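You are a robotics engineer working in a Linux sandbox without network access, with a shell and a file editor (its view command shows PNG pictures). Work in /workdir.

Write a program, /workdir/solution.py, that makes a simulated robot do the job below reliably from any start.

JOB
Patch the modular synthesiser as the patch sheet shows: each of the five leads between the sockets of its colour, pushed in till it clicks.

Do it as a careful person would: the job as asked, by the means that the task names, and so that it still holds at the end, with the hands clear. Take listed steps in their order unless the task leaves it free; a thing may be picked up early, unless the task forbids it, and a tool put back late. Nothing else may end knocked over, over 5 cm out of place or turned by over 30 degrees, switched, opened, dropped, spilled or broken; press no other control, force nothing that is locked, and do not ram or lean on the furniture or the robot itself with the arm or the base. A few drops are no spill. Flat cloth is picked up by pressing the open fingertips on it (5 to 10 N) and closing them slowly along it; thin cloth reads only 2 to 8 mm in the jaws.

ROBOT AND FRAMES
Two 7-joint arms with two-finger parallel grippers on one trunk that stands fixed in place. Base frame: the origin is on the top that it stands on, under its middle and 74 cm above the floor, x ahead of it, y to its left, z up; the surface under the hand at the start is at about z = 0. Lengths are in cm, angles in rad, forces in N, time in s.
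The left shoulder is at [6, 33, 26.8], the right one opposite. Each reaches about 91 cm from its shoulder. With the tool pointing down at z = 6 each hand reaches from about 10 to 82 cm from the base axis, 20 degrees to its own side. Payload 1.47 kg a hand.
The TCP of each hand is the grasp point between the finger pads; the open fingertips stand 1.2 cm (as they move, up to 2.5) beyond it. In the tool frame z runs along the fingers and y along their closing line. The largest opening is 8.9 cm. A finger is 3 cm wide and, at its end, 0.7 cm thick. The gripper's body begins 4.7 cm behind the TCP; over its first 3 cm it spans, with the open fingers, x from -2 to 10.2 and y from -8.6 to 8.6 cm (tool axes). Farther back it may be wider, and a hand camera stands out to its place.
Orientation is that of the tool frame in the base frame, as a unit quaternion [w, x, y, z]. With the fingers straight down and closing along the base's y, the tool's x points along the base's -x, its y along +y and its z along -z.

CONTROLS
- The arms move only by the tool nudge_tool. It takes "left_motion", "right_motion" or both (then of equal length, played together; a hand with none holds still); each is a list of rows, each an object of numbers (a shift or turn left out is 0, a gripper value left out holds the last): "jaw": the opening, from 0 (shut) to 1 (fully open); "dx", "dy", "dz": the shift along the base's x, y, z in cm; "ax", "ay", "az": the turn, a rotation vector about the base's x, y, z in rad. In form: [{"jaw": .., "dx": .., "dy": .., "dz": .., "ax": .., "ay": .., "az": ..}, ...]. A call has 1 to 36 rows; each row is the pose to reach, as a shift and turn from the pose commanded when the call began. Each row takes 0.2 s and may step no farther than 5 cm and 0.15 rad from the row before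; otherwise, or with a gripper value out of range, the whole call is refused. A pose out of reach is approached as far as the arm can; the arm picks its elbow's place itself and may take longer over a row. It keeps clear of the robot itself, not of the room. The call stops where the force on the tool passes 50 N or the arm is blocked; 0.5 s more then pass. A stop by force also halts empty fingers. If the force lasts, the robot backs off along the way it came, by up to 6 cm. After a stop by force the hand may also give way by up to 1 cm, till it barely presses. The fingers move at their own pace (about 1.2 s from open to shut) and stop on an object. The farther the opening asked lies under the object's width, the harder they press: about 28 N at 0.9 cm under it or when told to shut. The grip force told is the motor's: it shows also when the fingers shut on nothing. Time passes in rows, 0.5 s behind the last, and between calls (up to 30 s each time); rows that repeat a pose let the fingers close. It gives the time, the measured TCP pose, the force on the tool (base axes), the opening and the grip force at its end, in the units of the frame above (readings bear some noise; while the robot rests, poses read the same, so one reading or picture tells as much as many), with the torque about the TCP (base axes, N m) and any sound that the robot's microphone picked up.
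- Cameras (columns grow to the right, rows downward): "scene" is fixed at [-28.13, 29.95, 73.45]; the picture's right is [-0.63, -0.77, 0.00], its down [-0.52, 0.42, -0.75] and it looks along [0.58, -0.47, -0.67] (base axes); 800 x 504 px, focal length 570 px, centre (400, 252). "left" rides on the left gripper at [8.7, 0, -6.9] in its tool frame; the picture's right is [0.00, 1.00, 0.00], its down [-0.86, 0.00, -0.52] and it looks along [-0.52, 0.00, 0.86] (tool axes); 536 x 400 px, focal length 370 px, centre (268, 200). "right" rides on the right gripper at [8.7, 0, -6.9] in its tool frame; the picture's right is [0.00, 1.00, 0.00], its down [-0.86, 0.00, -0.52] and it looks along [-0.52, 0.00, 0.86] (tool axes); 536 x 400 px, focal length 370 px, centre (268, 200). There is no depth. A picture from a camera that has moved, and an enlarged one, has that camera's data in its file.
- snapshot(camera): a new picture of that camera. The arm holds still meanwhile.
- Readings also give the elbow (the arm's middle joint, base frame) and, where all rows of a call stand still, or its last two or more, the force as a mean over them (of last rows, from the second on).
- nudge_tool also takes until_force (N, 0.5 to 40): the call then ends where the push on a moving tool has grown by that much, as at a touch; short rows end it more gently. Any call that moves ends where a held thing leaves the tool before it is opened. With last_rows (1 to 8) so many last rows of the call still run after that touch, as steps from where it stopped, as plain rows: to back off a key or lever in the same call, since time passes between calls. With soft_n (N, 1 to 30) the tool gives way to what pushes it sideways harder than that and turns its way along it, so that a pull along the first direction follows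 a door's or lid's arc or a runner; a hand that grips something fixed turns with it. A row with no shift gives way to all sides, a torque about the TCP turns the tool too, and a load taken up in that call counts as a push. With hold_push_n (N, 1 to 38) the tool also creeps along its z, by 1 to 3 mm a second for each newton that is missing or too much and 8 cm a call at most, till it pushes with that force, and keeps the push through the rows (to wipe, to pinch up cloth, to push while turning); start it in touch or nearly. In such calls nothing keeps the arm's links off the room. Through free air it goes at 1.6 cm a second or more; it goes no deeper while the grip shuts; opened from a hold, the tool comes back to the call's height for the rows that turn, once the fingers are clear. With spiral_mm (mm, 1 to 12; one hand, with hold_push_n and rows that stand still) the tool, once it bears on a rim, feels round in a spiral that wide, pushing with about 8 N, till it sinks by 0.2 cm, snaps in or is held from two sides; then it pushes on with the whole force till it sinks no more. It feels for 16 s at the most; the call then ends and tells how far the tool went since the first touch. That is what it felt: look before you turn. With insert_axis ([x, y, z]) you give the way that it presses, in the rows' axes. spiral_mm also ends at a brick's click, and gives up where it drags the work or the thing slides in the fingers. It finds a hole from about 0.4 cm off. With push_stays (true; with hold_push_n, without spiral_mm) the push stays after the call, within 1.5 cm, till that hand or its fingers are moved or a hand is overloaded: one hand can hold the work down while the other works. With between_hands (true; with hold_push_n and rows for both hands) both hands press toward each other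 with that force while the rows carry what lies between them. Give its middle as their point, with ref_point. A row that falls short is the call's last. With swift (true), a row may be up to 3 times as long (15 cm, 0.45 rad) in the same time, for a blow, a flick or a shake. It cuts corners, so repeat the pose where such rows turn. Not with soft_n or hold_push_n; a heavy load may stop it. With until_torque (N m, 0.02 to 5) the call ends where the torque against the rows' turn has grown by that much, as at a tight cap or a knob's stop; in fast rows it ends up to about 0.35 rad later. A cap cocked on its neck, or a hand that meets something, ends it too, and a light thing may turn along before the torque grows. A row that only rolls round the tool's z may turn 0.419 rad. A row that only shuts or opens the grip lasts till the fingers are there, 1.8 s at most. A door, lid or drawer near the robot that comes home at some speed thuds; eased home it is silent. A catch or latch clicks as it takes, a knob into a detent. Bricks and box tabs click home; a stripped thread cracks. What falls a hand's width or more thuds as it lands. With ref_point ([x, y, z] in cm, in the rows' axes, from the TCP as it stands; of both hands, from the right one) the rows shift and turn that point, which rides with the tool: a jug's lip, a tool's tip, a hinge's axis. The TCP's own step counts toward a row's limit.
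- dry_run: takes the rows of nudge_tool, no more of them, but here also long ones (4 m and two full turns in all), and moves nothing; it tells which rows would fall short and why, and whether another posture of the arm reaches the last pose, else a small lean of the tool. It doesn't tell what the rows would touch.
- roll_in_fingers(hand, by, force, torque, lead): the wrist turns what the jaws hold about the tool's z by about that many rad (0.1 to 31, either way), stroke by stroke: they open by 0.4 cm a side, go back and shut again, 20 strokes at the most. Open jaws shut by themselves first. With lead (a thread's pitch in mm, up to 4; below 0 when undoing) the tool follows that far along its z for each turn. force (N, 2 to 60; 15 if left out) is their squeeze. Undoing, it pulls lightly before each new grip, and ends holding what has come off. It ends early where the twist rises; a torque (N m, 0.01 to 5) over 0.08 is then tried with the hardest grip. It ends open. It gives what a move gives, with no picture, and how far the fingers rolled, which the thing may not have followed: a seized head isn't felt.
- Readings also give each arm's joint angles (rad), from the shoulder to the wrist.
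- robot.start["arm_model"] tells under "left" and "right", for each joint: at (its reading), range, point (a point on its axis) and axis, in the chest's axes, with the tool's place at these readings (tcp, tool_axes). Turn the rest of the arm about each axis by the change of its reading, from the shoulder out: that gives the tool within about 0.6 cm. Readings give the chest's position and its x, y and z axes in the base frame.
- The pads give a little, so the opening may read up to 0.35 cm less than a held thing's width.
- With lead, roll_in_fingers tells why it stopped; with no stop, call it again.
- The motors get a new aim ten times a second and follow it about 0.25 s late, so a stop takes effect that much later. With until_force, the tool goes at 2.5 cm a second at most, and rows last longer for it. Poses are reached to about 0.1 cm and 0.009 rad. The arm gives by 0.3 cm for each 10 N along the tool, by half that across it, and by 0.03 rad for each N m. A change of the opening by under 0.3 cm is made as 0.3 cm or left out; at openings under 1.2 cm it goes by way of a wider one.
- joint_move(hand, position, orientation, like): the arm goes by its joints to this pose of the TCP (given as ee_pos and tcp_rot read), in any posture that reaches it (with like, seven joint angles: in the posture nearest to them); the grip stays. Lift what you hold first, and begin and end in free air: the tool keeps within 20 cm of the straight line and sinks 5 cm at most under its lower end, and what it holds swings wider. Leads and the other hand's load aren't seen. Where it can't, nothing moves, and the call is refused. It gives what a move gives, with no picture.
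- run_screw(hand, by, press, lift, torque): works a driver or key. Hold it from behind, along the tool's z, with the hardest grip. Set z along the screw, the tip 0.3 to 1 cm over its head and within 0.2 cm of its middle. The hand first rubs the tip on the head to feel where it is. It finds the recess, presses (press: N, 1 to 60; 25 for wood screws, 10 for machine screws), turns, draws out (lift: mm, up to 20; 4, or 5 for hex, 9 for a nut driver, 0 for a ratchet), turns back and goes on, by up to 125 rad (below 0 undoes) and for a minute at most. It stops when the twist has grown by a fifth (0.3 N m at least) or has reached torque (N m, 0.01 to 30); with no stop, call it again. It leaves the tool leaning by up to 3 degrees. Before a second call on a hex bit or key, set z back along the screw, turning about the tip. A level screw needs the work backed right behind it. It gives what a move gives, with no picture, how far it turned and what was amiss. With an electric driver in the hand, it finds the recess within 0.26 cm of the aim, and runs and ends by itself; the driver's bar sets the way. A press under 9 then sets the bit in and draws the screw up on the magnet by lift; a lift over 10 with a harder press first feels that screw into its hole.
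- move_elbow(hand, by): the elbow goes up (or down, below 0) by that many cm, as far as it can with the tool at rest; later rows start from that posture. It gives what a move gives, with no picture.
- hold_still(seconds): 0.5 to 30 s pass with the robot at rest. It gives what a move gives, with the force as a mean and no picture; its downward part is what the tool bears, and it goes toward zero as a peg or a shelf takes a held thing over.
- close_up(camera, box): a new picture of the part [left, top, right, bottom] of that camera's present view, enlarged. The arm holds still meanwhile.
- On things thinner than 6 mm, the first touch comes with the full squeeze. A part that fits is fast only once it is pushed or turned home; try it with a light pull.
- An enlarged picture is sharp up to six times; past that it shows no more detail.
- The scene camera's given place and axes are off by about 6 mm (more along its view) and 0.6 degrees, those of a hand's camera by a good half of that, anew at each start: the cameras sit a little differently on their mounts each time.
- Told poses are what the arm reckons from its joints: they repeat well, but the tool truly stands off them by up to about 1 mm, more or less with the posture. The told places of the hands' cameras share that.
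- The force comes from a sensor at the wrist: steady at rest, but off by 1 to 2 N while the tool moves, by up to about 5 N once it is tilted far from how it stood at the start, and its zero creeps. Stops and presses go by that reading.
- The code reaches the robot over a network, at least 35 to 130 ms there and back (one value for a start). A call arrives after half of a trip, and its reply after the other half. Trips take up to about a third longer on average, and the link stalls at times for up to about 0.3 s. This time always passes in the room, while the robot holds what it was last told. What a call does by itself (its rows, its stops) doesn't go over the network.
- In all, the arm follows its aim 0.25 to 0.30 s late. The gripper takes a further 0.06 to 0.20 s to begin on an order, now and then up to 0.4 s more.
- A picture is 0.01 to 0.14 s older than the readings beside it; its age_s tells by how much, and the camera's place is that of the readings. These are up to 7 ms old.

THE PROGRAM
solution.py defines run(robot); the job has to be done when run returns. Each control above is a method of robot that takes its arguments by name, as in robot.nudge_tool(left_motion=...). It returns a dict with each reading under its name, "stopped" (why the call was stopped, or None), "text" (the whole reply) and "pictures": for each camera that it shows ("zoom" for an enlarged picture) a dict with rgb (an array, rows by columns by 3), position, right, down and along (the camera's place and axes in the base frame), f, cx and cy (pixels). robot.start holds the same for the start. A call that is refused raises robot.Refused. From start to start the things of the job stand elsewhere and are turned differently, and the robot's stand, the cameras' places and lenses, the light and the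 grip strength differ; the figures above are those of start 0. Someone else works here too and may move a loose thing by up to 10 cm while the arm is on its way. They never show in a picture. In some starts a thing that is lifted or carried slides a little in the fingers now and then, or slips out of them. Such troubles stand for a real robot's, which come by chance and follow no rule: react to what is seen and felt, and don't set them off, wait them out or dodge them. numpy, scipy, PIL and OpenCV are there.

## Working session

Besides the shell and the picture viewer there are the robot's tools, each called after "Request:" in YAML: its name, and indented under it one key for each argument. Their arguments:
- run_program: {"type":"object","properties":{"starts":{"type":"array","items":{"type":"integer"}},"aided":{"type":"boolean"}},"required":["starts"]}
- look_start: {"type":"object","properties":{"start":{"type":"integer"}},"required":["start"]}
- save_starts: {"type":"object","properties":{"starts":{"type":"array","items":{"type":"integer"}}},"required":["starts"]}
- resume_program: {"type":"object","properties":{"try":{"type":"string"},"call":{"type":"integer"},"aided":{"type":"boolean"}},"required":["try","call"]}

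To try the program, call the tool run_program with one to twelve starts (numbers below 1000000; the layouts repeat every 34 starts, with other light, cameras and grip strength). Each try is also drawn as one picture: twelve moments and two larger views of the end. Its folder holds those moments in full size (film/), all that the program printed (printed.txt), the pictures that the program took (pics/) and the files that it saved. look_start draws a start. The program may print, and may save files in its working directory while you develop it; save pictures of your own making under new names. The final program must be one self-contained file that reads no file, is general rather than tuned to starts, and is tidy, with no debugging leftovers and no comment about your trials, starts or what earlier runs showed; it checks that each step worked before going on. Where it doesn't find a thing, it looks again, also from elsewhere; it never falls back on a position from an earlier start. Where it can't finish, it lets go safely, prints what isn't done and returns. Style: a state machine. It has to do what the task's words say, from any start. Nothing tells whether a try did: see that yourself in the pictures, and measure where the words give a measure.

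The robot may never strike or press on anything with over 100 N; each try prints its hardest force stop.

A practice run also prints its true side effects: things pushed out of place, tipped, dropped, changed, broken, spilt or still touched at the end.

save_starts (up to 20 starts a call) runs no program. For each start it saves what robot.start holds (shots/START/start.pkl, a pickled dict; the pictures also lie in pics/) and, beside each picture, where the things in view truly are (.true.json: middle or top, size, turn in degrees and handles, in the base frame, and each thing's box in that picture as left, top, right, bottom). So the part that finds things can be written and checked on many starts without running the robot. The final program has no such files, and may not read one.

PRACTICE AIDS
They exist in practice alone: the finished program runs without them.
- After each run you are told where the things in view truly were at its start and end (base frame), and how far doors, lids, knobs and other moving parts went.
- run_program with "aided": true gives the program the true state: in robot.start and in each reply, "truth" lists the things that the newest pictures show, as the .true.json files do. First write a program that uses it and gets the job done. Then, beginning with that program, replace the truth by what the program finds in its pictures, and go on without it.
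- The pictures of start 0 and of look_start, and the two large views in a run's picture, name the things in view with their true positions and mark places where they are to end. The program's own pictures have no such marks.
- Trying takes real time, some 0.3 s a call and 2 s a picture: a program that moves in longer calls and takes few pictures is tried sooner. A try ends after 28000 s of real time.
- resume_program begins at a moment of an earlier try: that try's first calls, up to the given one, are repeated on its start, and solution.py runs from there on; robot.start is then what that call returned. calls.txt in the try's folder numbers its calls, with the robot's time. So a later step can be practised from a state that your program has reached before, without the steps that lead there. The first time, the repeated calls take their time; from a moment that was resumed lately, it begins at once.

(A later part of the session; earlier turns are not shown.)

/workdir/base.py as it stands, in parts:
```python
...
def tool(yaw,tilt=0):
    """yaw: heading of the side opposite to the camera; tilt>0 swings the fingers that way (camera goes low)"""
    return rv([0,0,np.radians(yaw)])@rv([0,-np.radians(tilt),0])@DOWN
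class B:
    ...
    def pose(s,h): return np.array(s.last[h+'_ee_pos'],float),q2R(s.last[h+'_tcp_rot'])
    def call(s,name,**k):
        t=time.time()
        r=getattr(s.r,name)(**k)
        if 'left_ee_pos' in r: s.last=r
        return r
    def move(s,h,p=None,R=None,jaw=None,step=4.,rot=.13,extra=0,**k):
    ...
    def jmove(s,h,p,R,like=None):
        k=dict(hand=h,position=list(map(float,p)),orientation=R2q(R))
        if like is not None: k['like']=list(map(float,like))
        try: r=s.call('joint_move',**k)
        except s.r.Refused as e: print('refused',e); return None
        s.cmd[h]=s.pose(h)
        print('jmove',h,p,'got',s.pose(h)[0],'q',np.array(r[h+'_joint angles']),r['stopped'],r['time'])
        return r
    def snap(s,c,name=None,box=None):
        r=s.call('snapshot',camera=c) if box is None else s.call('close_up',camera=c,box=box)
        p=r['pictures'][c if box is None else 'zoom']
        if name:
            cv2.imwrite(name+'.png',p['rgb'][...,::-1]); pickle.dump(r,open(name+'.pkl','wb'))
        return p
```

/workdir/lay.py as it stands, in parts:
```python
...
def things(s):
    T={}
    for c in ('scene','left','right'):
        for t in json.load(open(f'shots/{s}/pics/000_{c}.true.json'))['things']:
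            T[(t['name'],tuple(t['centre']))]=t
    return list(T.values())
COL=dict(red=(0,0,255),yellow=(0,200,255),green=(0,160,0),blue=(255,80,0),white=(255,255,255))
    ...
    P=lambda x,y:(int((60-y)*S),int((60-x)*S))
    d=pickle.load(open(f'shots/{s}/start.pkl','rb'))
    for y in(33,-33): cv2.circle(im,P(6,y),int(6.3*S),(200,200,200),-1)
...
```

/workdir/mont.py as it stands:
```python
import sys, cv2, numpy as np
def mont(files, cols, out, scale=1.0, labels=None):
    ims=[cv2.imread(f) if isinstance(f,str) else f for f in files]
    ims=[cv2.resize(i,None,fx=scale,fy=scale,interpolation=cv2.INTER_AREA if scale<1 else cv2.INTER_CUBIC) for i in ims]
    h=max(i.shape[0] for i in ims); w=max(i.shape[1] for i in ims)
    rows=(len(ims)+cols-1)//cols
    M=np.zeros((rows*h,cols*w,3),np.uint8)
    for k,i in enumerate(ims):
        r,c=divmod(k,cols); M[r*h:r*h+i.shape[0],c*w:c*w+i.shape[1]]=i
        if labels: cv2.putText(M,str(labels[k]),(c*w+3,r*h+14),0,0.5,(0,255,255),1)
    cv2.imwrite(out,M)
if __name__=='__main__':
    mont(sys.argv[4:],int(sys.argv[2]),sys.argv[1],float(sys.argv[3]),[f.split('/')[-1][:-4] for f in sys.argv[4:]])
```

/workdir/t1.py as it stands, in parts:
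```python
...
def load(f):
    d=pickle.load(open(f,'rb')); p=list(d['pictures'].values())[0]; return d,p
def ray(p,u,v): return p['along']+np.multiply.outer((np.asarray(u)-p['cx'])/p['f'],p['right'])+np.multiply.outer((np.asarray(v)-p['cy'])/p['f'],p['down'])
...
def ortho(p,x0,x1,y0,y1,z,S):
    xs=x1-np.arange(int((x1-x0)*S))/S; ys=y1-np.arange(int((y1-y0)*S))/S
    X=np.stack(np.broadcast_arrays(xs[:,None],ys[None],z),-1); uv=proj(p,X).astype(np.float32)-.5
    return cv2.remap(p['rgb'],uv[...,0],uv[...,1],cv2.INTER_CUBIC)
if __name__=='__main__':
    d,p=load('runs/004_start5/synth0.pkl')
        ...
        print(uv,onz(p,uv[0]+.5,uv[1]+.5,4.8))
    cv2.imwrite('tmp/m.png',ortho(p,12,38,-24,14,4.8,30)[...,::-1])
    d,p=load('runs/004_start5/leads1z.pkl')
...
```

```bash
cd /workdir; cat > t3.py <<'E'
from t1 import *
from lay import things,COL
from mont import mont
import json
SOCK=np.array([[(-4.4,0.45)[r],12.5-5*c] for r in(1,0) for c in range(6)])
def coarse(p):
    S=6; x0,x1,y0,y1=5,42,-45,35
    g=cv2.cvtColor(ortho(p,x0,x1,y0,y1,4.8,S),cv2.COLOR_RGB2GRAY).astype(np.float32)
    yy,xx=np.mgrid[-7:8,-7:8]/S; r=np.hypot(xx,yy)
    k=lambda m:cv2.filter2D(g,-1,(m/m.sum()).astype(np.float32))
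    inner=k((r>.25)&(r<.55)); a=np.arctan2(yy,xx)
    outer=np.min([k((r>.75)&(r<1.05)&(np.cos(a-t)>.7)) for t in np.arange(4)*np.pi/2],0)
    resp=np.clip((outer-inner)/(outer+20),0,.3)
    resp=cv2.dilate(resp,np.ones((3,3)))
    best=(0,)
    for deg in np.arange(-30,31,1.):
        c,s=np.cos(np.radians(deg)),np.sin(np.radians(deg)); P=SOCK@np.array([[c,s],[-s,c]])
        sc=sum(np.roll(resp,(int(round(dx*S)),int(round(dy*S))),(0,1)) for dx,dy in P)
        i,j=np.unravel_index(sc.argmax(),sc.shape)
        if sc[i,j]>best[0]: best=(sc[i,j],x1-i/S,y1-j/S,deg)
    return best
if __name__=='__main__':
  ims=[];out={}
  for s in range(34):
    d=pickle.load(open(f'shots/{s}/start.pkl','rb')); b=coarse(d['pictures']['scene']); out[s]=b[1:]
    c,sn=np.cos(np.radians(b[3])),np.sin(np.radians(b[3])); M=np.array([[c,sn],[-sn,c]])
    S=5; im=np.full((40*S,62*S,3),90,np.uint8); P=lambda q:(int((31-q[1])*S),int((20-q[0])*S))
    cv2.rectangle(im,P((8.2,16)),P((-8.2,-16)),(0,0,0),1)
    for t in things(s):
        cn=t['name'].split()[0]
        if 'lead' in t['name']: cv2.polylines(im,[np.array([P((np.array(q[:2])-b[1:3])@M.T) for q in t['corners']])],True,COL[cn],1)
        if 'knob' in t['name']: cv2.circle(im,P((np.array(t['centre'][:2])-b[1:3])@M.T),3,(0,0,0),-1)
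    cv2.putText(im,'%d %.1f (%.0f,%.0f,%.0f)'%(s,*b),(2,15),0,.5,(0,255,255),1); cv2.rectangle(im,(0,0),im.shape[1::-1],(0,0,0),2); ims.append(im)
  mont(ims,5,'tmp/m.png'); pickle.dump(out,open('tmp/synth.pkl','wb'))
E
python3 t3.py
```

```text
(no output)
```

View /workdir/tmp/m.png

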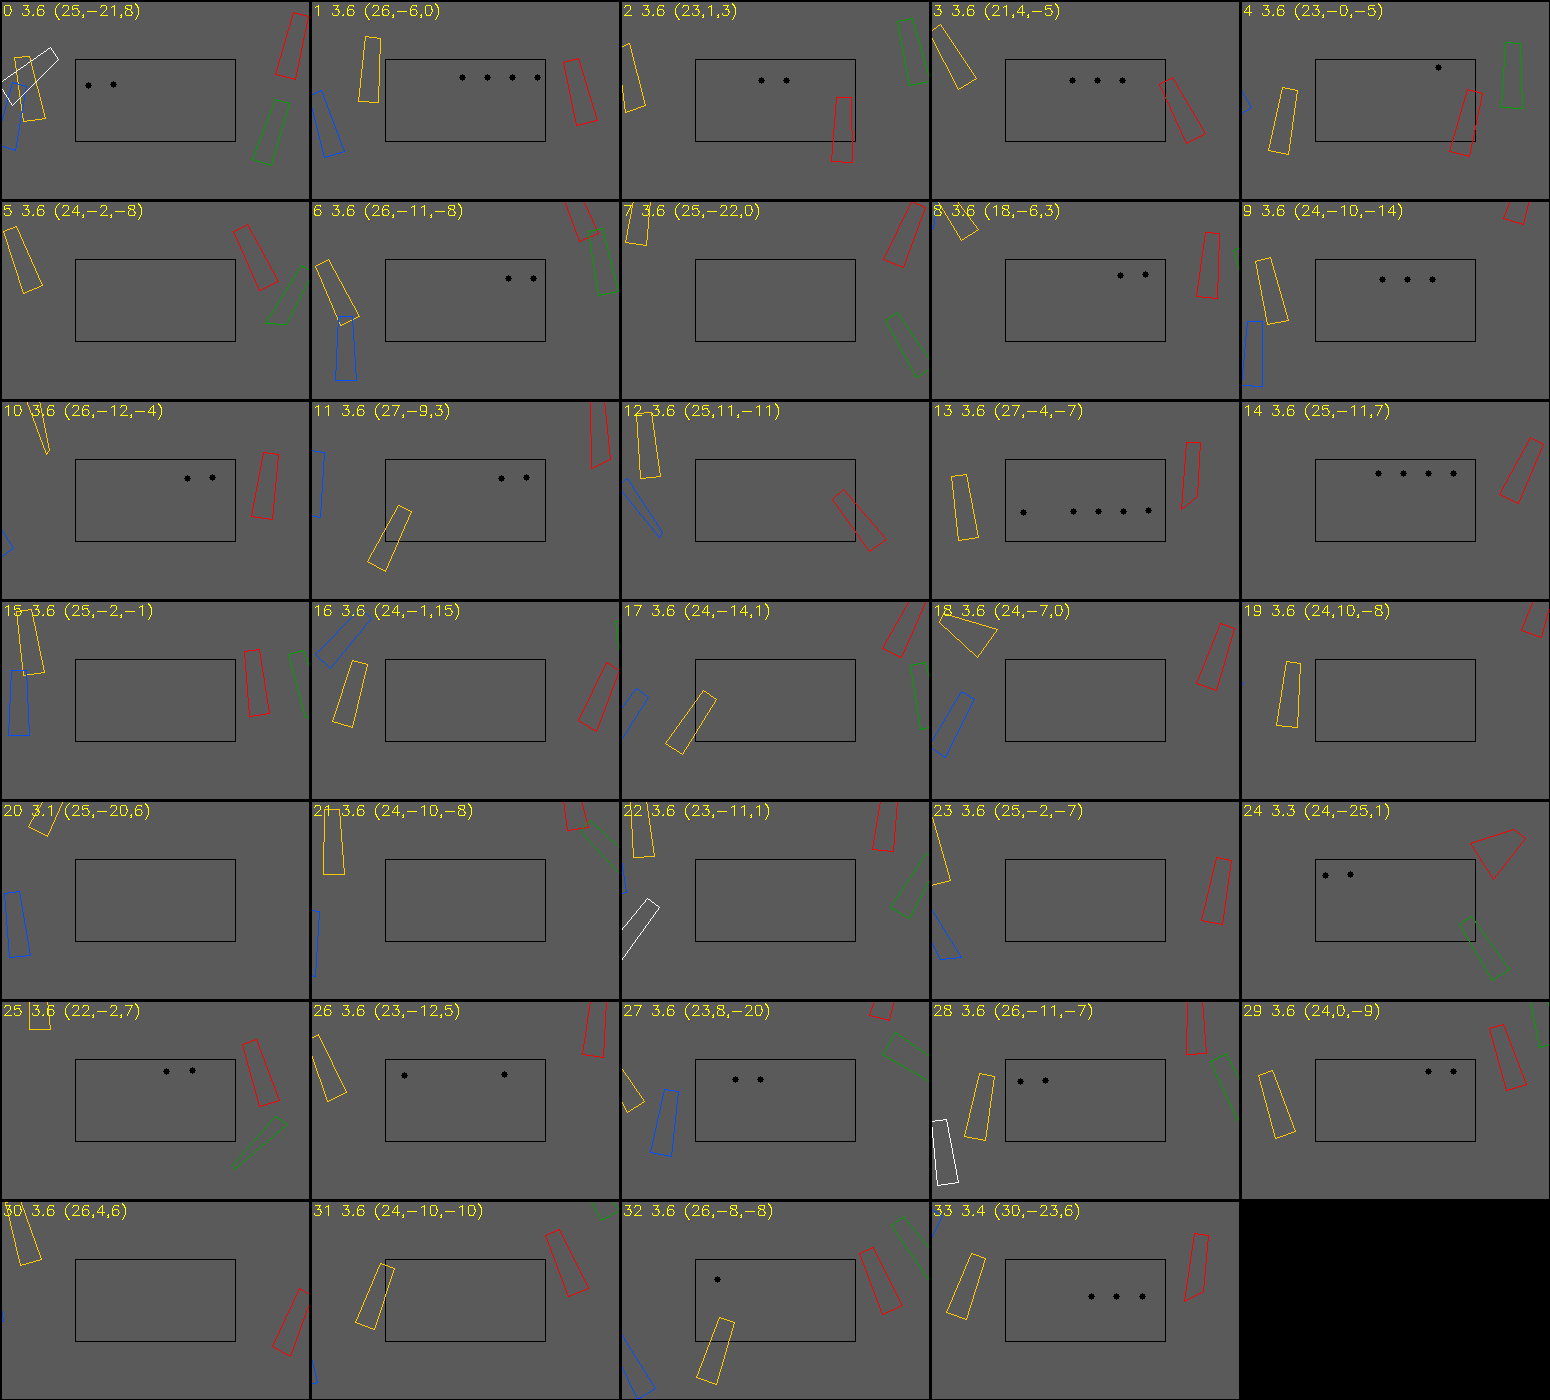

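```bash
cd /workdir; cat > e7.py <<'E'
import io,contextlib
def run(robot):
    out=[]
    with contextlib.redirect_stdout(io.StringIO()): go(robot,out)
    print('\n'.join(out))
def go(robot,out):
    b=B(robot); h='right'
    def rep(r,name=None):
        b.snap('scene',name); rr=b.last
        rr=b.call('snapshot',camera='scene')
        out.append(f'{b.pose(h)[0]} F {r[h+"_wrist_force"]} w {r[h+"_grip_width"]} {r["stopped"] and r["stopped"][:50]} '+str([t.get('corners',t['centre']) for t in rr['truth'] if t['name'][:3]=='red']))
    b.move(h,b.cmd[h][0]+[-8,-5,6])
    b.jmove(h,[12,-12,20],tool(10,36))
    b.move(h,[8.5,-9,8]); b.move(h,[8,-5,3.4],tool(-10,36),until_force=5); b.snap(h,'u0'); b.snap(h,'u1',[0,100,268,300]); b.snap(h,'u2',[134,100,402,300])
    b.move(h,[9,-12,14]); b.move(h,[9.2,-14.9,8],tool(1),jaw=.3); b.move(h,[9.2,-14.9,2.7]); r=b.move(h,jaw=0,extra=4); rep(r)
    for i,p in enumerate(([6,-14.9,3],[3,-14.9,3],[0,-14.9,3],[-3,-14.9,3],[-6,-14.9,3])):
        rep(b.move(h,p,until_force=6,step=1),'p%d'%i)
    b.snap('scene','z',[380,230,540,350])
E
cat base.py e7.py > solution.py
```

```text
(no output)
```

Request:
run_program:
  starts: [2]
  aided: true

```text
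start 2: the program ran to its end; ended at 25 s after 29 calls; force stops 0; side effects: mini red b is still touched; picture: runs/010_start2/film.png
truly, at the start (base frame, cm): red mini lead middle [18.2, -12.5, 0.3]; red mini plug middle [8.9, -10.7, 0.6], turned -88.0 degrees; red mini plug middle [9.0, -14.9, 0.6], turned -89.0 degrees; yellow mini lead middle [26.3, 30.7, 0.3]; yellow mini plug middle [16.7, 30.1, 0.6], turned -68.0 degrees; yellow mini plug middle [18.3, 26.2, 0.6], turned -68.0 degrees; green mini lead middle [34.4, -25.5, 0.3]; green mini plug middle [25.0, -26.0, 0.6], turned -74.0 degrees; green mini plug middle [26.1, -30.1, 0.6], turned -74.0 degrees; blue mini lead middle [32.8, 36.9, 0.3]; blue mini plug middle [23.3, 36.9, 0.6], turned -77.0 degrees; blue mini plug middle [24.2, 32.8, 0.6], turned -77.0 degrees; white mini lead middle [23.9, 43.7, 0.3]; patch sheet middle [39.3, -0.5, 14.7], turned -90.0 degrees; envelope knob middle [26.8, -0.7, 5.5], turned to 70.0 degrees (shut 0.0, open 300.0); oscillator knob middle [26.5, 4.3, 5.5], turned to 150.0 degrees (shut 0.0, open 300.0)
truly, at the end (base frame, cm): red mini lead middle [9.1, -13.0, 0.4]; red mini plug middle [9.5, -9.6, 0.6], turned -96.0 degrees; red mini plug middle [-6.1, -15.0, 0.8], turned -89.0 degrees; yellow mini lead middle [26.3, 30.7, 0.3]; yellow mini plug middle [16.7, 30.1, 0.6], turned -68.0 degrees; yellow mini plug middle [18.3, 26.2, 0.6], turned -68.0 degrees; green mini lead middle [34.4, -25.5, 0.3]; green mini plug middle [25.0, -26.0, 0.6], turned -74.0 degrees; green mini plug middle [26.1, -30.1, 0.6], turned -74.0 degrees; blue mini lead middle [32.8, 36.9, 0.3]; blue mini plug middle [23.3, 36.9, 0.6], turned -77.0 degrees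; blue mini plug middle [24.2, 32.8, 0.6], turned -77.0 degrees; white mini lead middle [23.9, 43.7, 0.3]; modular synthesiser middle [22.3, 1.5, 2.6], turned -86.0 degrees; noise knob middle [27.5, -10.7, 5.5], turned to 0.0 degrees (shut 0.0, open 300.0); filter knob middle [27.1, -5.7, 5.5], turned to 220.0 degrees (shut 0.0, open 300.0)
truly, parts that move: envelope knob turns from 0 (shut) to 300 (open) degrees: 70 at the start, 70 to 70 on the way, 70 at the end; oscillator knob turns from 0 (shut) to 300 (open) degrees: 150 at the start, 150 to 150 on the way, 150 at the end; filter knob turns from 0 (shut) to 300 (open) degrees: 220 at the start, 220 to 220 on the way, 220 at the end; noise knob turns from 0 (shut) to 300 (open) degrees: 0 at the start, 0 to 0 on the way, 0 at the end
[  9.16 -14.95   2.69] F [0.2, 0.1, 0.3] w 1.15 None [[[11.1, -10.6, 0.6], [11.2, -14.9, 0.6], [24.1, -13.9, 0.2], [24.0, -10.9, 0.2]], [8.9, -10.7, 0.6], [9.0, -15.0, 0.6]]
[  5.96 -14.98   3.02] F [0.4, -0.1, 0.2] w 1.15 None [[[8.0, -14.9, 0.9], [21.9, -16.3, 0.2], [22.3, -13.3, 0.2], [11.1, -10.6, 0.6]], [8.9, -10.7, 0.6], [5.8, -15.0, 0.9]]
[  2.97 -14.97   3.  ] F [-0.1, -0.1, 0.0] w 1.15 None [[[5.0, -15.0, 0.9], [19.7, -17.2, 0.2], [19.3, -12.3, 0.2], [11.1, -10.6, 0.6]], [8.9, -10.7, 0.6], [2.8, -15.0, 0.9]]
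[ -0.07 -14.85   3.01] F [0.2, -0.5, 0.1] w 1.15 None [[[2.0, -14.8, 0.9], [16.7, -17.6, 0.2], [18.2, -11.8, 0.2], [2.0, -14.8, 0.9]], [8.9, -10.7, 0.6], [-0.2, -14.9, 0.9]]
[ -3.09 -14.97   3.  ] F [0.3, 0.1, 0.0] w 1.15 None [[[-1.0, -14.9, 0.8], [-1.0, -14.9, 0.8], [16.1, -15.6, 0.2], [17.6, -10.9, 0.2]], [8.9, -10.7, 0.6], [-3.2, -15.0, 0.9]]
[ -5.98 -14.94   2.97] F [3.4, 0.5, -0.1] w 1.15 None [[[-3.8, -14.9, 0.8], [-3.8, -14.9, 0.8], [18.1, -11.9, 0.2], [18.0, -11.3, 0.2]], [9.5, -9.6, 0.6], [-6.1, -15.0, 0.8]]
```

```bash
cd /workdir/runs; cd $(ls -d 0* | tail -1); pwd; python3 ../../mont.py ../../tmp/m.png 2 0.9 u0.png u1.png u2.png z.png
```

```text
/workdir/runs/010_start2
```

View /workdir/tmp/m.png

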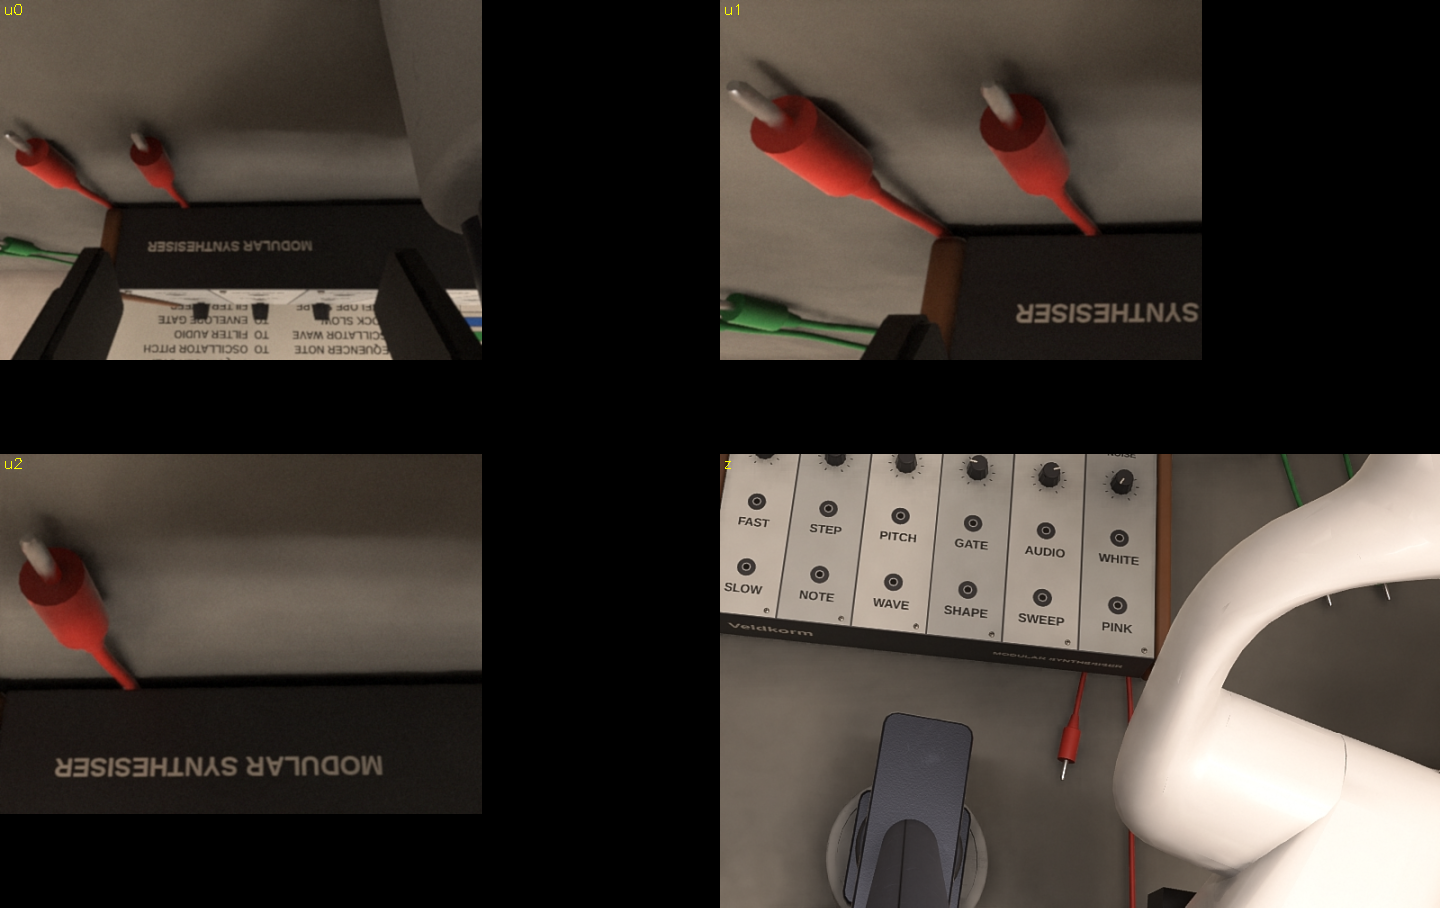

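```bash
cd /workdir && ls && cat base.py && cat kin.py
```

```text
base.py
e1.py
e2.py
e3.py
e4.py
e5.py
e6.py
e7.py
kin.py
lay.py
mont.py
pics
runs
shots
solution.py
start0
t1.py
t2.py
t3.py
tmp
import numpy as np, cv2, pickle, time
from scipy.spatial.transform import Rotation as Rot
np.set_printoptions(precision=2, suppress=True, linewidth=160)
def q2R(q): return Rot.from_quat([q[1],q[2],q[3],q[0]]).as_matrix()
def R2q(R):
    q=Rot.from_matrix(R).as_quat(); return [float(q[3]),float(q[0]),float(q[1]),float(q[2])]
def rv(v): return Rot.from_rotvec(v).as_matrix()
DOWN=np.diag([-1.,1,-1])
def tool(yaw,tilt=0):
    """yaw: heading of the side opposite to the camera; tilt>0 swings the fingers that way (camera goes low)"""
    return rv([0,0,np.radians(yaw)])@rv([0,-np.radians(tilt),0])@DOWN
class B:
    def __init__(s,robot):
        s.r=robot; s.last=robot.start; s.cmd={h:s.pose(h) for h in('left','right')}; s.n=0; s.log=[]
    def pose(s,h): return np.array(s.last[h+'_ee_pos'],float),q2R(s.last[h+'_tcp_rot'])
    def call(s,name,**k):
        t=time.time()
        r=getattr(s.r,name)(**k)
        if 'left_ee_pos' in r: s.last=r
        return r
    def move(s,h,p=None,R=None,jaw=None,step=4.,rot=.13,extra=0,**k):
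        p0,R0=s.cmd[h]; p=p0 if p is None else np.array(p,float); R=R0 if R is None else R
        d=p-p0; w=Rot.from_matrix(R@R0.T).as_rotvec()
        n=max(1,int(np.ceil(max(np.linalg.norm(d)/step,np.linalg.norm(w)/rot))))
        rows=[]
        for i in list(range(1,n+1))+[n]*extra:
            row=dict(zip(('dx','dy','dz','ax','ay','az'),map(float,np.r_[d,w]*i/n)))
            if jaw is not None: row['jaw']=jaw
            rows.append(row)
        r=s.call('nudge_tool',**{h+'_motion':rows},**k)
        s.cmd[h]=(p,R)
        e=np.linalg.norm(s.pose(h)[0]-p)
        print('move',h,p,'got',s.pose(h)[0],'q',np.array(r[h+'_joint angles']),'F',r[h+'_wrist_force'],'w',r[h+'_grip_width'],r['stopped'],list(r.get('pictures',{})))
        if r['stopped'] or e>.5: s.cmd[h]=s.pose(h); print(r['text'])
        return r
    def jmove(s,h,p,R,like=None):
        k=dict(hand=h,position=list(map(float,p)),orientation=R2q(R))
        if like is not None: k['like']=list(map(float,like))
        try: r=s.call('joint_move',**k)
        except s.r.Refused as e: print('refused',e); return None
        s.cmd[h]=s.pose(h)
        print('jmove',h,p,'got',s.pose(h)[0],'q',np.array(r[h+'_joint angles']),r['stopped'],r['time'])
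        return r
    def snap(s,c,name=None,box=None):
        r=s.call('snapshot',camera=c) if box is None else s.call('close_up',camera=c,box=box)
        p=r['pictures'][c if box is None else 'zoom']
        if name:
            cv2.imwrite(name+'.png',p['rgb'][...,::-1]); pickle.dump(r,open(name+'.pkl','wb'))
        return p
class Kin:
    def __init__(s,m,chest):
        s.at=np.array(m['at']); s.lo,s.hi=np.array(m['range']).T
        s.pt=np.array(m['point'])+chest; s.ax=np.array(m['axis']); s.ax/=np.linalg.norm(s.ax,axis=1)[:,None]
        s.tcp=np.array(m['tcp'])+chest; s.R=np.array(m['tool_axes']).T
        s.K=np.array([np.cross(np.eye(3),a) for a in s.ax]); s.K2=s.K@s.K
    def fk(s,q):
        d=q-s.at; E=np.eye(3)+np.sin(d)[:,None,None]*s.K+(1-np.cos(d))[:,None,None]*s.K2
        R=np.eye(3); t=np.zeros(3); P=np.empty((7,3)); A=np.empty((7,3))
        for i in range(7):
            P[i]=R@s.pt[i]+t; A[i]=R@s.ax[i]; R=R@E[i]; t=P[i]-R@s.pt[i]
        return R@s.tcp+t,R@s.R,P,A
    def ik(s,p,R,q,it=30):
        q=np.array(q,float)
        for _ in range(it):
            p0,R0,P,A=s.fk(q)
            e=np.r_[(p-p0)/30,Rot.from_matrix(R@R0.T).as_rotvec()]
            if np.abs(e).max()<1e-3: return q,True
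            J=np.vstack([np.cross(A,p0-P).T/30,A.T])
            e*=min(1,.3/np.linalg.norm(e))
            w=np.ones(7)
            for _ in range(2):
                dq=w*(J.T@np.linalg.solve((J*w)@J.T+1e-4*np.eye(6),e))
                out=(q+dq>s.hi)|(q+dq<s.lo)
                if not out.any(): break
                w[out]=0
            q=np.clip(q+dq,s.lo,s.hi)
        return q,False
    def path(s,p,R,q):
        p0,R0,_,_=s.fk(np.array(q)); w=Rot.from_matrix(R@R0.T).as_rotvec(); n=int(max(np.linalg.norm(p-p0)/3,np.linalg.norm(w)/.1))+1
        for i in range(1,n+1): q,ok=s.ik(p0+(p-p0)*i/n,rv(w*i/n)@R0,q)
        return q,ok
```

```bash
cd /workdir && cat t1.py && cat lay.py && cat t3.py && cat mont.py && ls runs && ls shots/0 shots/0/pics
```

```text
import pickle,numpy as np,cv2
np.set_printoptions(precision=2,suppress=True)
def load(f):
    d=pickle.load(open(f,'rb')); p=list(d['pictures'].values())[0]; return d,p
def ray(p,u,v): return p['along']+np.multiply.outer((np.asarray(u)-p['cx'])/p['f'],p['right'])+np.multiply.outer((np.asarray(v)-p['cy'])/p['f'],p['down'])
def onz(p,u,v,z):
    r=ray(p,u,v); return p['position']+r*((z-p['position'][2])/r[...,2])[...,None]
def proj(p,X):
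    d=np.asarray(X)-p['position']; z=d@p['along']; return np.stack([p['cx']+p['f']*(d@p['right'])/z,p['cy']+p['f']*(d@p['down'])/z],-1)
def ortho(p,x0,x1,y0,y1,z,S):
    xs=x1-np.arange(int((x1-x0)*S))/S; ys=y1-np.arange(int((y1-y0)*S))/S
    X=np.stack(np.broadcast_arrays(xs[:,None],ys[None],z),-1); uv=proj(p,X).astype(np.float32)-.5
    return cv2.remap(p['rgb'],uv[...,0],uv[...,1],cv2.INTER_CUBIC)
if __name__=='__main__':
    d,p=load('runs/004_start5/synth0.pkl')
    for t in d['truth']:
        if 'knob' in t['name'] or 'synth' in t['name']: print(t)
    for uv in [(175.5,43.5),(241,51.5),(306,60),(370.5,68),(434,76),(497,84),(171,109),(234.5,117),(297,124.5),(359.5,132),(421,140),(482,147),(135,199),(490,239)]:
        print(uv,onz(p,uv[0]+.5,uv[1]+.5,4.8))
    cv2.imwrite('tmp/m.png',ortho(p,12,38,-24,14,4.8,30)[...,::-1])
    d,p=load('runs/004_start5/leads1z.pkl')
    for t in d['truth']:
        if 'yellow' in t['name']: print(t)
    for uv in [(317,88),(337,172),(300,181),(374,165),(329,315),(403,300),(380,372),(364,377),(395,370)]:
        print(uv,onz(p,uv[0]+.5,uv[1]+.5,.63))
import json, numpy as np, cv2, pickle
from mont import mont
ims=[]
def things(s):
    T={}
    for c in ('scene','left','right'):
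        for t in json.load(open(f'shots/{s}/pics/000_{c}.true.json'))['things']:
            T[(t['name'],tuple(t['centre']))]=t
    return list(T.values())
COL=dict(red=(0,0,255),yellow=(0,200,255),green=(0,160,0),blue=(255,80,0),white=(255,255,255))
if __name__=='__main__':
  names=set()
  for s in range(36):
    S=3.5
    im=np.full((int(70*S),int(130*S),3),90,np.uint8)
    P=lambda x,y:(int((60-y)*S),int((60-x)*S))
    d=pickle.load(open(f'shots/{s}/start.pkl','rb'))
    for y in(33,-33): cv2.circle(im,P(6,y),int(6.3*S),(200,200,200),-1)
    cv2.circle(im,P(0,0),int(5*S),(20,20,20),-1)
    kn=[]
    for t in things(s):
        names.add(t['name'])
        c=t['name'].split()[0]
        if 'plug' in t['name']:
            a=np.radians(t['yaw']+90); x,y,_=t['centre']
            cv2.line(im,P(x-2.3*np.cos(a),y-2.3*np.sin(a)),P(x+2.3*np.cos(a),y+2.3*np.sin(a)),COL[c],4)
        elif 'lead' in t['name']:
            cv2.polylines(im,[np.array([P(*p[:2]) for p in t['corners']])],True,COL[c],1)
        elif 'knob' in t['name']:
            kn.append((t['name'],t['centre'])); cv2.circle(im,P(*t['centre'][:2]),3,(0,0,0),-1)
        elif 'size' in t:
            x,y,_=t['centre'];b=cv2.boxPoints(((x,y),tuple(t['size'][:2]),t['yaw']))
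            cv2.polylines(im,[np.array([P(*p) for p in b])],True,(200,200,200),1)
    k=dict(kn)
    if 'clock knob' in k and 'sequencer knob' in k:
        a=np.array(k['clock knob'][:2]);b=np.array(k['sequencer knob'][:2]);u=(b-a)/np.linalg.norm(b-a);v=np.array([-u[1],u[0]])
        cv2.polylines(im,[np.array([P(*(a+u*i+v*j)) for i,j in((-3.5,3),(29,3),(29,-12),(-3.5,-12))])],True,(0,0,0),1)
    cv2.putText(im,str(s),(2,15),0,.6,(0,255,255),2)
    cv2.rectangle(im,(0,0),im.shape[1::-1],(0,0,0),2)
    ims.append(im)
    print(s,d['left_ee_pos'],d['right_ee_pos'],d['chest position'],d['arm_model']['left']['point'][0],kn, d['pictures']['left']['f'],d['pictures']['right']['f'])
  print(names)
  mont(ims,4,'tmp/m.png')
from t1 import *
from lay import things,COL
from mont import mont
import json
SOCK=np.array([[(-4.4,0.45)[r],12.5-5*c] for r in(1,0) for c in range(6)])
def coarse(p):
    S=6; x0,x1,y0,y1=5,42,-45,35
    g=cv2.cvtColor(ortho(p,x0,x1,y0,y1,4.8,S),cv2.COLOR_RGB2GRAY).astype(np.float32)
    yy,xx=np.mgrid[-7:8,-7:8]/S; r=np.hypot(xx,yy)
    k=lambda m:cv2.filter2D(g,-1,(m/m.sum()).astype(np.float32))
    inner=k((r>.25)&(r<.55)); a=np.arctan2(yy,xx)
    outer=np.min([k((r>.75)&(r<1.05)&(np.cos(a-t)>.7)) for t in np.arange(4)*np.pi/2],0)
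    resp=np.clip((outer-inner)/(outer+20),0,.3)
    resp=cv2.dilate(resp,np.ones((3,3)))
    best=(0,)
    for deg in np.arange(-30,31,1.):
        c,s=np.cos(np.radians(deg)),np.sin(np.radians(deg)); P=SOCK@np.array([[c,s],[-s,c]])
        sc=sum(np.roll(resp,(int(round(dx*S)),int(round(dy*S))),(0,1)) for dx,dy in P)
        i,j=np.unravel_index(sc.argmax(),sc.shape)
        if sc[i,j]>best[0]: best=(sc[i,j],x1-i/S,y1-j/S,deg)
    return best
if __name__=='__main__':
  ims=[];out={}
  for s in range(34):
    d=pickle.load(open(f'shots/{s}/start.pkl','rb')); b=coarse(d['pictures']['scene']); out[s]=b[1:]
    c,sn=np.cos(np.radians(b[3])),np.sin(np.radians(b[3])); M=np.array([[c,sn],[-sn,c]])
    S=5; im=np.full((40*S,62*S,3),90,np.uint8); P=lambda q:(int((31-q[1])*S),int((20-q[0])*S))
    cv2.rectangle(im,P((8.2,16)),P((-8.2,-16)),(0,0,0),1)
    for t in things(s):
        cn=t['name'].split()[0]
        if 'lead' in t['name']: cv2.polylines(im,[np.array([P((np.array(q[:2])-b[1:3])@M.T) for q in t['corners']])],True,COL[cn],1)
        if 'knob' in t['name']: cv2.circle(im,P((np.array(t['centre'][:2])-b[1:3])@M.T),3,(0,0,0),-1)
    cv2.putText(im,'%d %.1f (%.0f,%.0f,%.0f)'%(s,*b),(2,15),0,.5,(0,255,255),1); cv2.rectangle(im,(0,0),im.shape[1::-1],(0,0,0),2); ims.append(im)
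  mont(ims,5,'tmp/m.png'); pickle.dump(out,open('tmp/synth.pkl','wb'))
import sys, cv2, numpy as np
def mont(files, cols, out, scale=1.0, labels=None):
    ims=[cv2.imread(f) if isinstance(f,str) else f for f in files]
    ims=[cv2.resize(i,None,fx=scale,fy=scale,interpolation=cv2.INTER_AREA if scale<1 else cv2.INTER_CUBIC) for i in ims]
    h=max(i.shape[0] for i in ims); w=max(i.shape[1] for i in ims)
    rows=(len(ims)+cols-1)//cols
    M=np.zeros((rows*h,cols*w,3),np.uint8)
    for k,i in enumerate(ims):
        r,c=divmod(k,cols); M[r*h:r*h+i.shape[0],c*w:c*w+i.shape[1]]=i
        if labels: cv2.putText(M,str(labels[k]),(c*w+3,r*h+14),0,0.5,(0,255,255),1)
    cv2.imwrite(out,M)
if __name__=='__main__':
    mont(sys.argv[4:],int(sys.argv[2]),sys.argv[1],float(sys.argv[3]),[f.split('/')[-1][:-4] for f in sys.argv[4:]])
002_start1
004_start5
005_start5
006_start5
007_start5
008_start5
009_start1
009_start10
009_start11
009_start14
009_start15
009_start16
009_start17
009_start2
009_start3
009_start6
009_start8
009_start9
010_start2
shots/0:
pics
start.pkl

shots/0/pics:
000_left.json
000_left.png
000_left.true.json
000_right.json
000_right.png
000_right.true.json
000_scene.json
000_scene.png
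000_scene.true.json
```

View /workdir/start0/pics/000_scene.png

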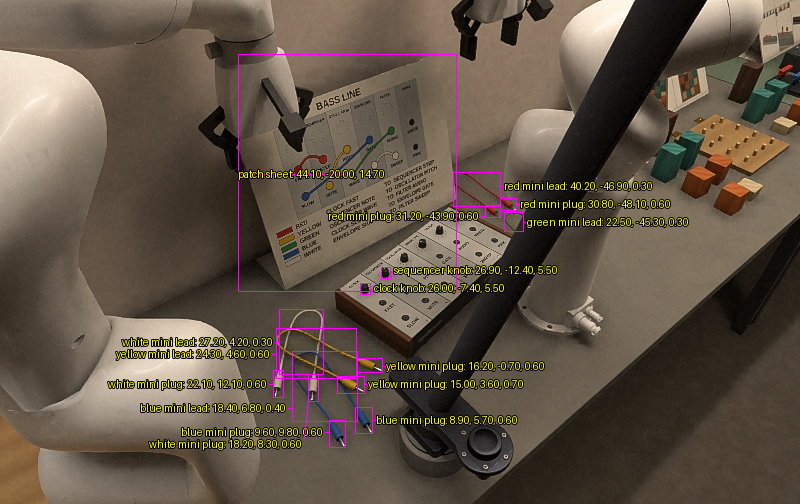

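```bash
cd /workdir && python3 lay.py > /dev/null; cat e5.py; echo ------; cat e6.py; echo -----; cat e7.py
```

```text
def plugs(r,c): return [t for t in r.get('truth',[]) if t['name']==c+' mini plug']
def show(b,c='yellow'):
    r=b.call('snapshot',camera='right'); p,R=b.pose('right')
    for t in plugs(r,c):
        if np.linalg.norm(t['centre']-p)<5: print('    plug',t['centre'],t['yaw'],t['tilt'],'in hand',R.T@(t['centre']-p))
def extra(r): print([l[:70] for l in r['text'].split('\n') if not l.startswith(('left_','right_','chest','time')) and 'allow a turn' not in l], r['right_ee_pos'], r['right_wrist_force'], r['time'])
def nudge(b,rows,**k):
    r=b.call('nudge_tool',right_motion=rows,**k); extra(r); return r
def run(robot):
    b=B(robot); t=time.time()
    p0,R0=b.pose('right')
    for i in range(7): nudge(b,[dict(dz=.12)])
    nudge(b,[dict(dz=.5),dict(dz=1.),dict(dz=1.2)]); show(b)
    for i in range(6): nudge(b,[dict(dz=-.25)])
    for i in range(9): nudge(b,[dict(dz=-.12)])
    show(b)
    b.cmd['right']=b.pose('right')
    tipw=np.array([24.6,-.3,3.4]); tip=R0.T@(tipw-p0)
    for ax,deg in ((1,7),(1,-7),(0,6),(1,-12)):
        b.move('right',p0+[0,0,2.2],R0,step=.5)
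        R=rv(R0[:,1]*np.radians(deg) if ax else np.cross(R0[:,1],[0,0,1])*np.radians(deg))@R0
        b.move('right',tipw+[0,0,1.8]-R@tip,R); print('test',ax,deg); show(b)
        r=nudge(b,[{}]*5,hold_push_n=20,spiral_mm=5,insert_axis=[0,0,-1]); show(b); b.cmd['right']=b.pose('right')
        b.move('right',p0,R0); show(b)
    print(time.time()-t)
------
import io,contextlib
def run(robot):
    out=[]
    with contextlib.redirect_stdout(io.StringIO()): go(robot,out)
    open('log.txt','w').write('\n'.join(out))
def go(robot,out):
    b=B(robot); t0=time.time()
    P=[t for t in robot.start['truth'] if 'plug' in t['name']]
    def cost(t):
        x,y,_=t['centre']; d=np.hypot(x-6,abs(y)-33); return max(0,23-d)+max(0,x-31)+(0 if t['name'][0] in 'wg' else 2)+max(0,abs(y)-50)
    t=min(P,key=cost); h='left' if t['centre'][1]>0 else 'right'; name=t['name']; sg=1 if h=='left' else -1
    for k in('left','right'): b.move(k,b.cmd[k][0]+[-5,0,6])
    yaw=t['yaw']+90; c=np.array(t['centre'])
    R=tool(yaw)
    if b.jmove(h,np.r_[c[:2],30],R) is None: out.append('refused'); return
    b.move(h,np.r_[c[:2],10],jaw=.25)
    def find(near):
        r=b.call('snapshot',camera=h); L=[t for t in r['truth'] if t['name']==name]
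        return min(L,key=lambda t:np.linalg.norm(t['centre']-near)) if L else None
    t2=find(c); out.append(f'{name} {t["centre"]} -> {t2 and t2["centre"]}')
    c=np.array(t2['centre']); yaw=t2['yaw']+90; R=tool(yaw); u=R@[1,0,0]
    pin=int(c[0]*10)%2
    g=c+u*(2.7 if pin else -.2)
    b.move(h,np.r_[g[:2],5],R); b.move(h,np.r_[g[:2],2.7]); b.move(h,jaw=0,extra=4)
    out.append(f'pin {pin} width {b.last[h+"_grip_width"]} force {b.last[h+"_grip_force"]}')
    def rep(r):
        p,R=b.pose(h); rr=b.call('snapshot',camera=h); L=[t for t in rr['truth'] if t['name']==name]
        t=min(L,key=lambda t:np.linalg.norm(t['centre']-p)) if L else None
        out.append(f'{r["time"]} w {r[h+"_grip_width"]} {t and (R.T@(t["centre"]-p),t["tilt"])} {r["stopped"]} {[l for l in r["text"].split(chr(10)) if "heard" in l]}')
    rep(b.last)
    rep(b.move(h,np.r_[g[:2],42]))
    for i in range(4):
        rep(b.move(h,[27,sg*22,45],tool(0)))
        rep(b.move(h,[30,sg*40,38],tool(sg*15),step=1.5))
    out.append(str(time.time()-t0))
-----
import io,contextlib
def run(robot):
    out=[]
    with contextlib.redirect_stdout(io.StringIO()): go(robot,out)
    print('\n'.join(out))
def go(robot,out):
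    b=B(robot); h='right'
    def rep(r,name=None):
        b.snap('scene',name); rr=b.last
        rr=b.call('snapshot',camera='scene')
        out.append(f'{b.pose(h)[0]} F {r[h+"_wrist_force"]} w {r[h+"_grip_width"]} {r["stopped"] and r["stopped"][:50]} '+str([t.get('corners',t['centre']) for t in rr['truth'] if t['name'][:3]=='red']))
    b.move(h,b.cmd[h][0]+[-8,-5,6])
    b.jmove(h,[12,-12,20],tool(10,36))
    b.move(h,[8.5,-9,8]); b.move(h,[8,-5,3.4],tool(-10,36),until_force=5); b.snap(h,'u0'); b.snap(h,'u1',[0,100,268,300]); b.snap(h,'u2',[134,100,402,300])
    b.move(h,[9,-12,14]); b.move(h,[9.2,-14.9,8],tool(1),jaw=.3); b.move(h,[9.2,-14.9,2.7]); r=b.move(h,jaw=0,extra=4); rep(r)
    for i,p in enumerate(([6,-14.9,3],[3,-14.9,3],[0,-14.9,3],[-3,-14.9,3],[-6,-14.9,3])):
        rep(b.move(h,p,until_force=6,step=1),'p%d'%i)
    b.snap('scene','z',[380,230,540,350])
```

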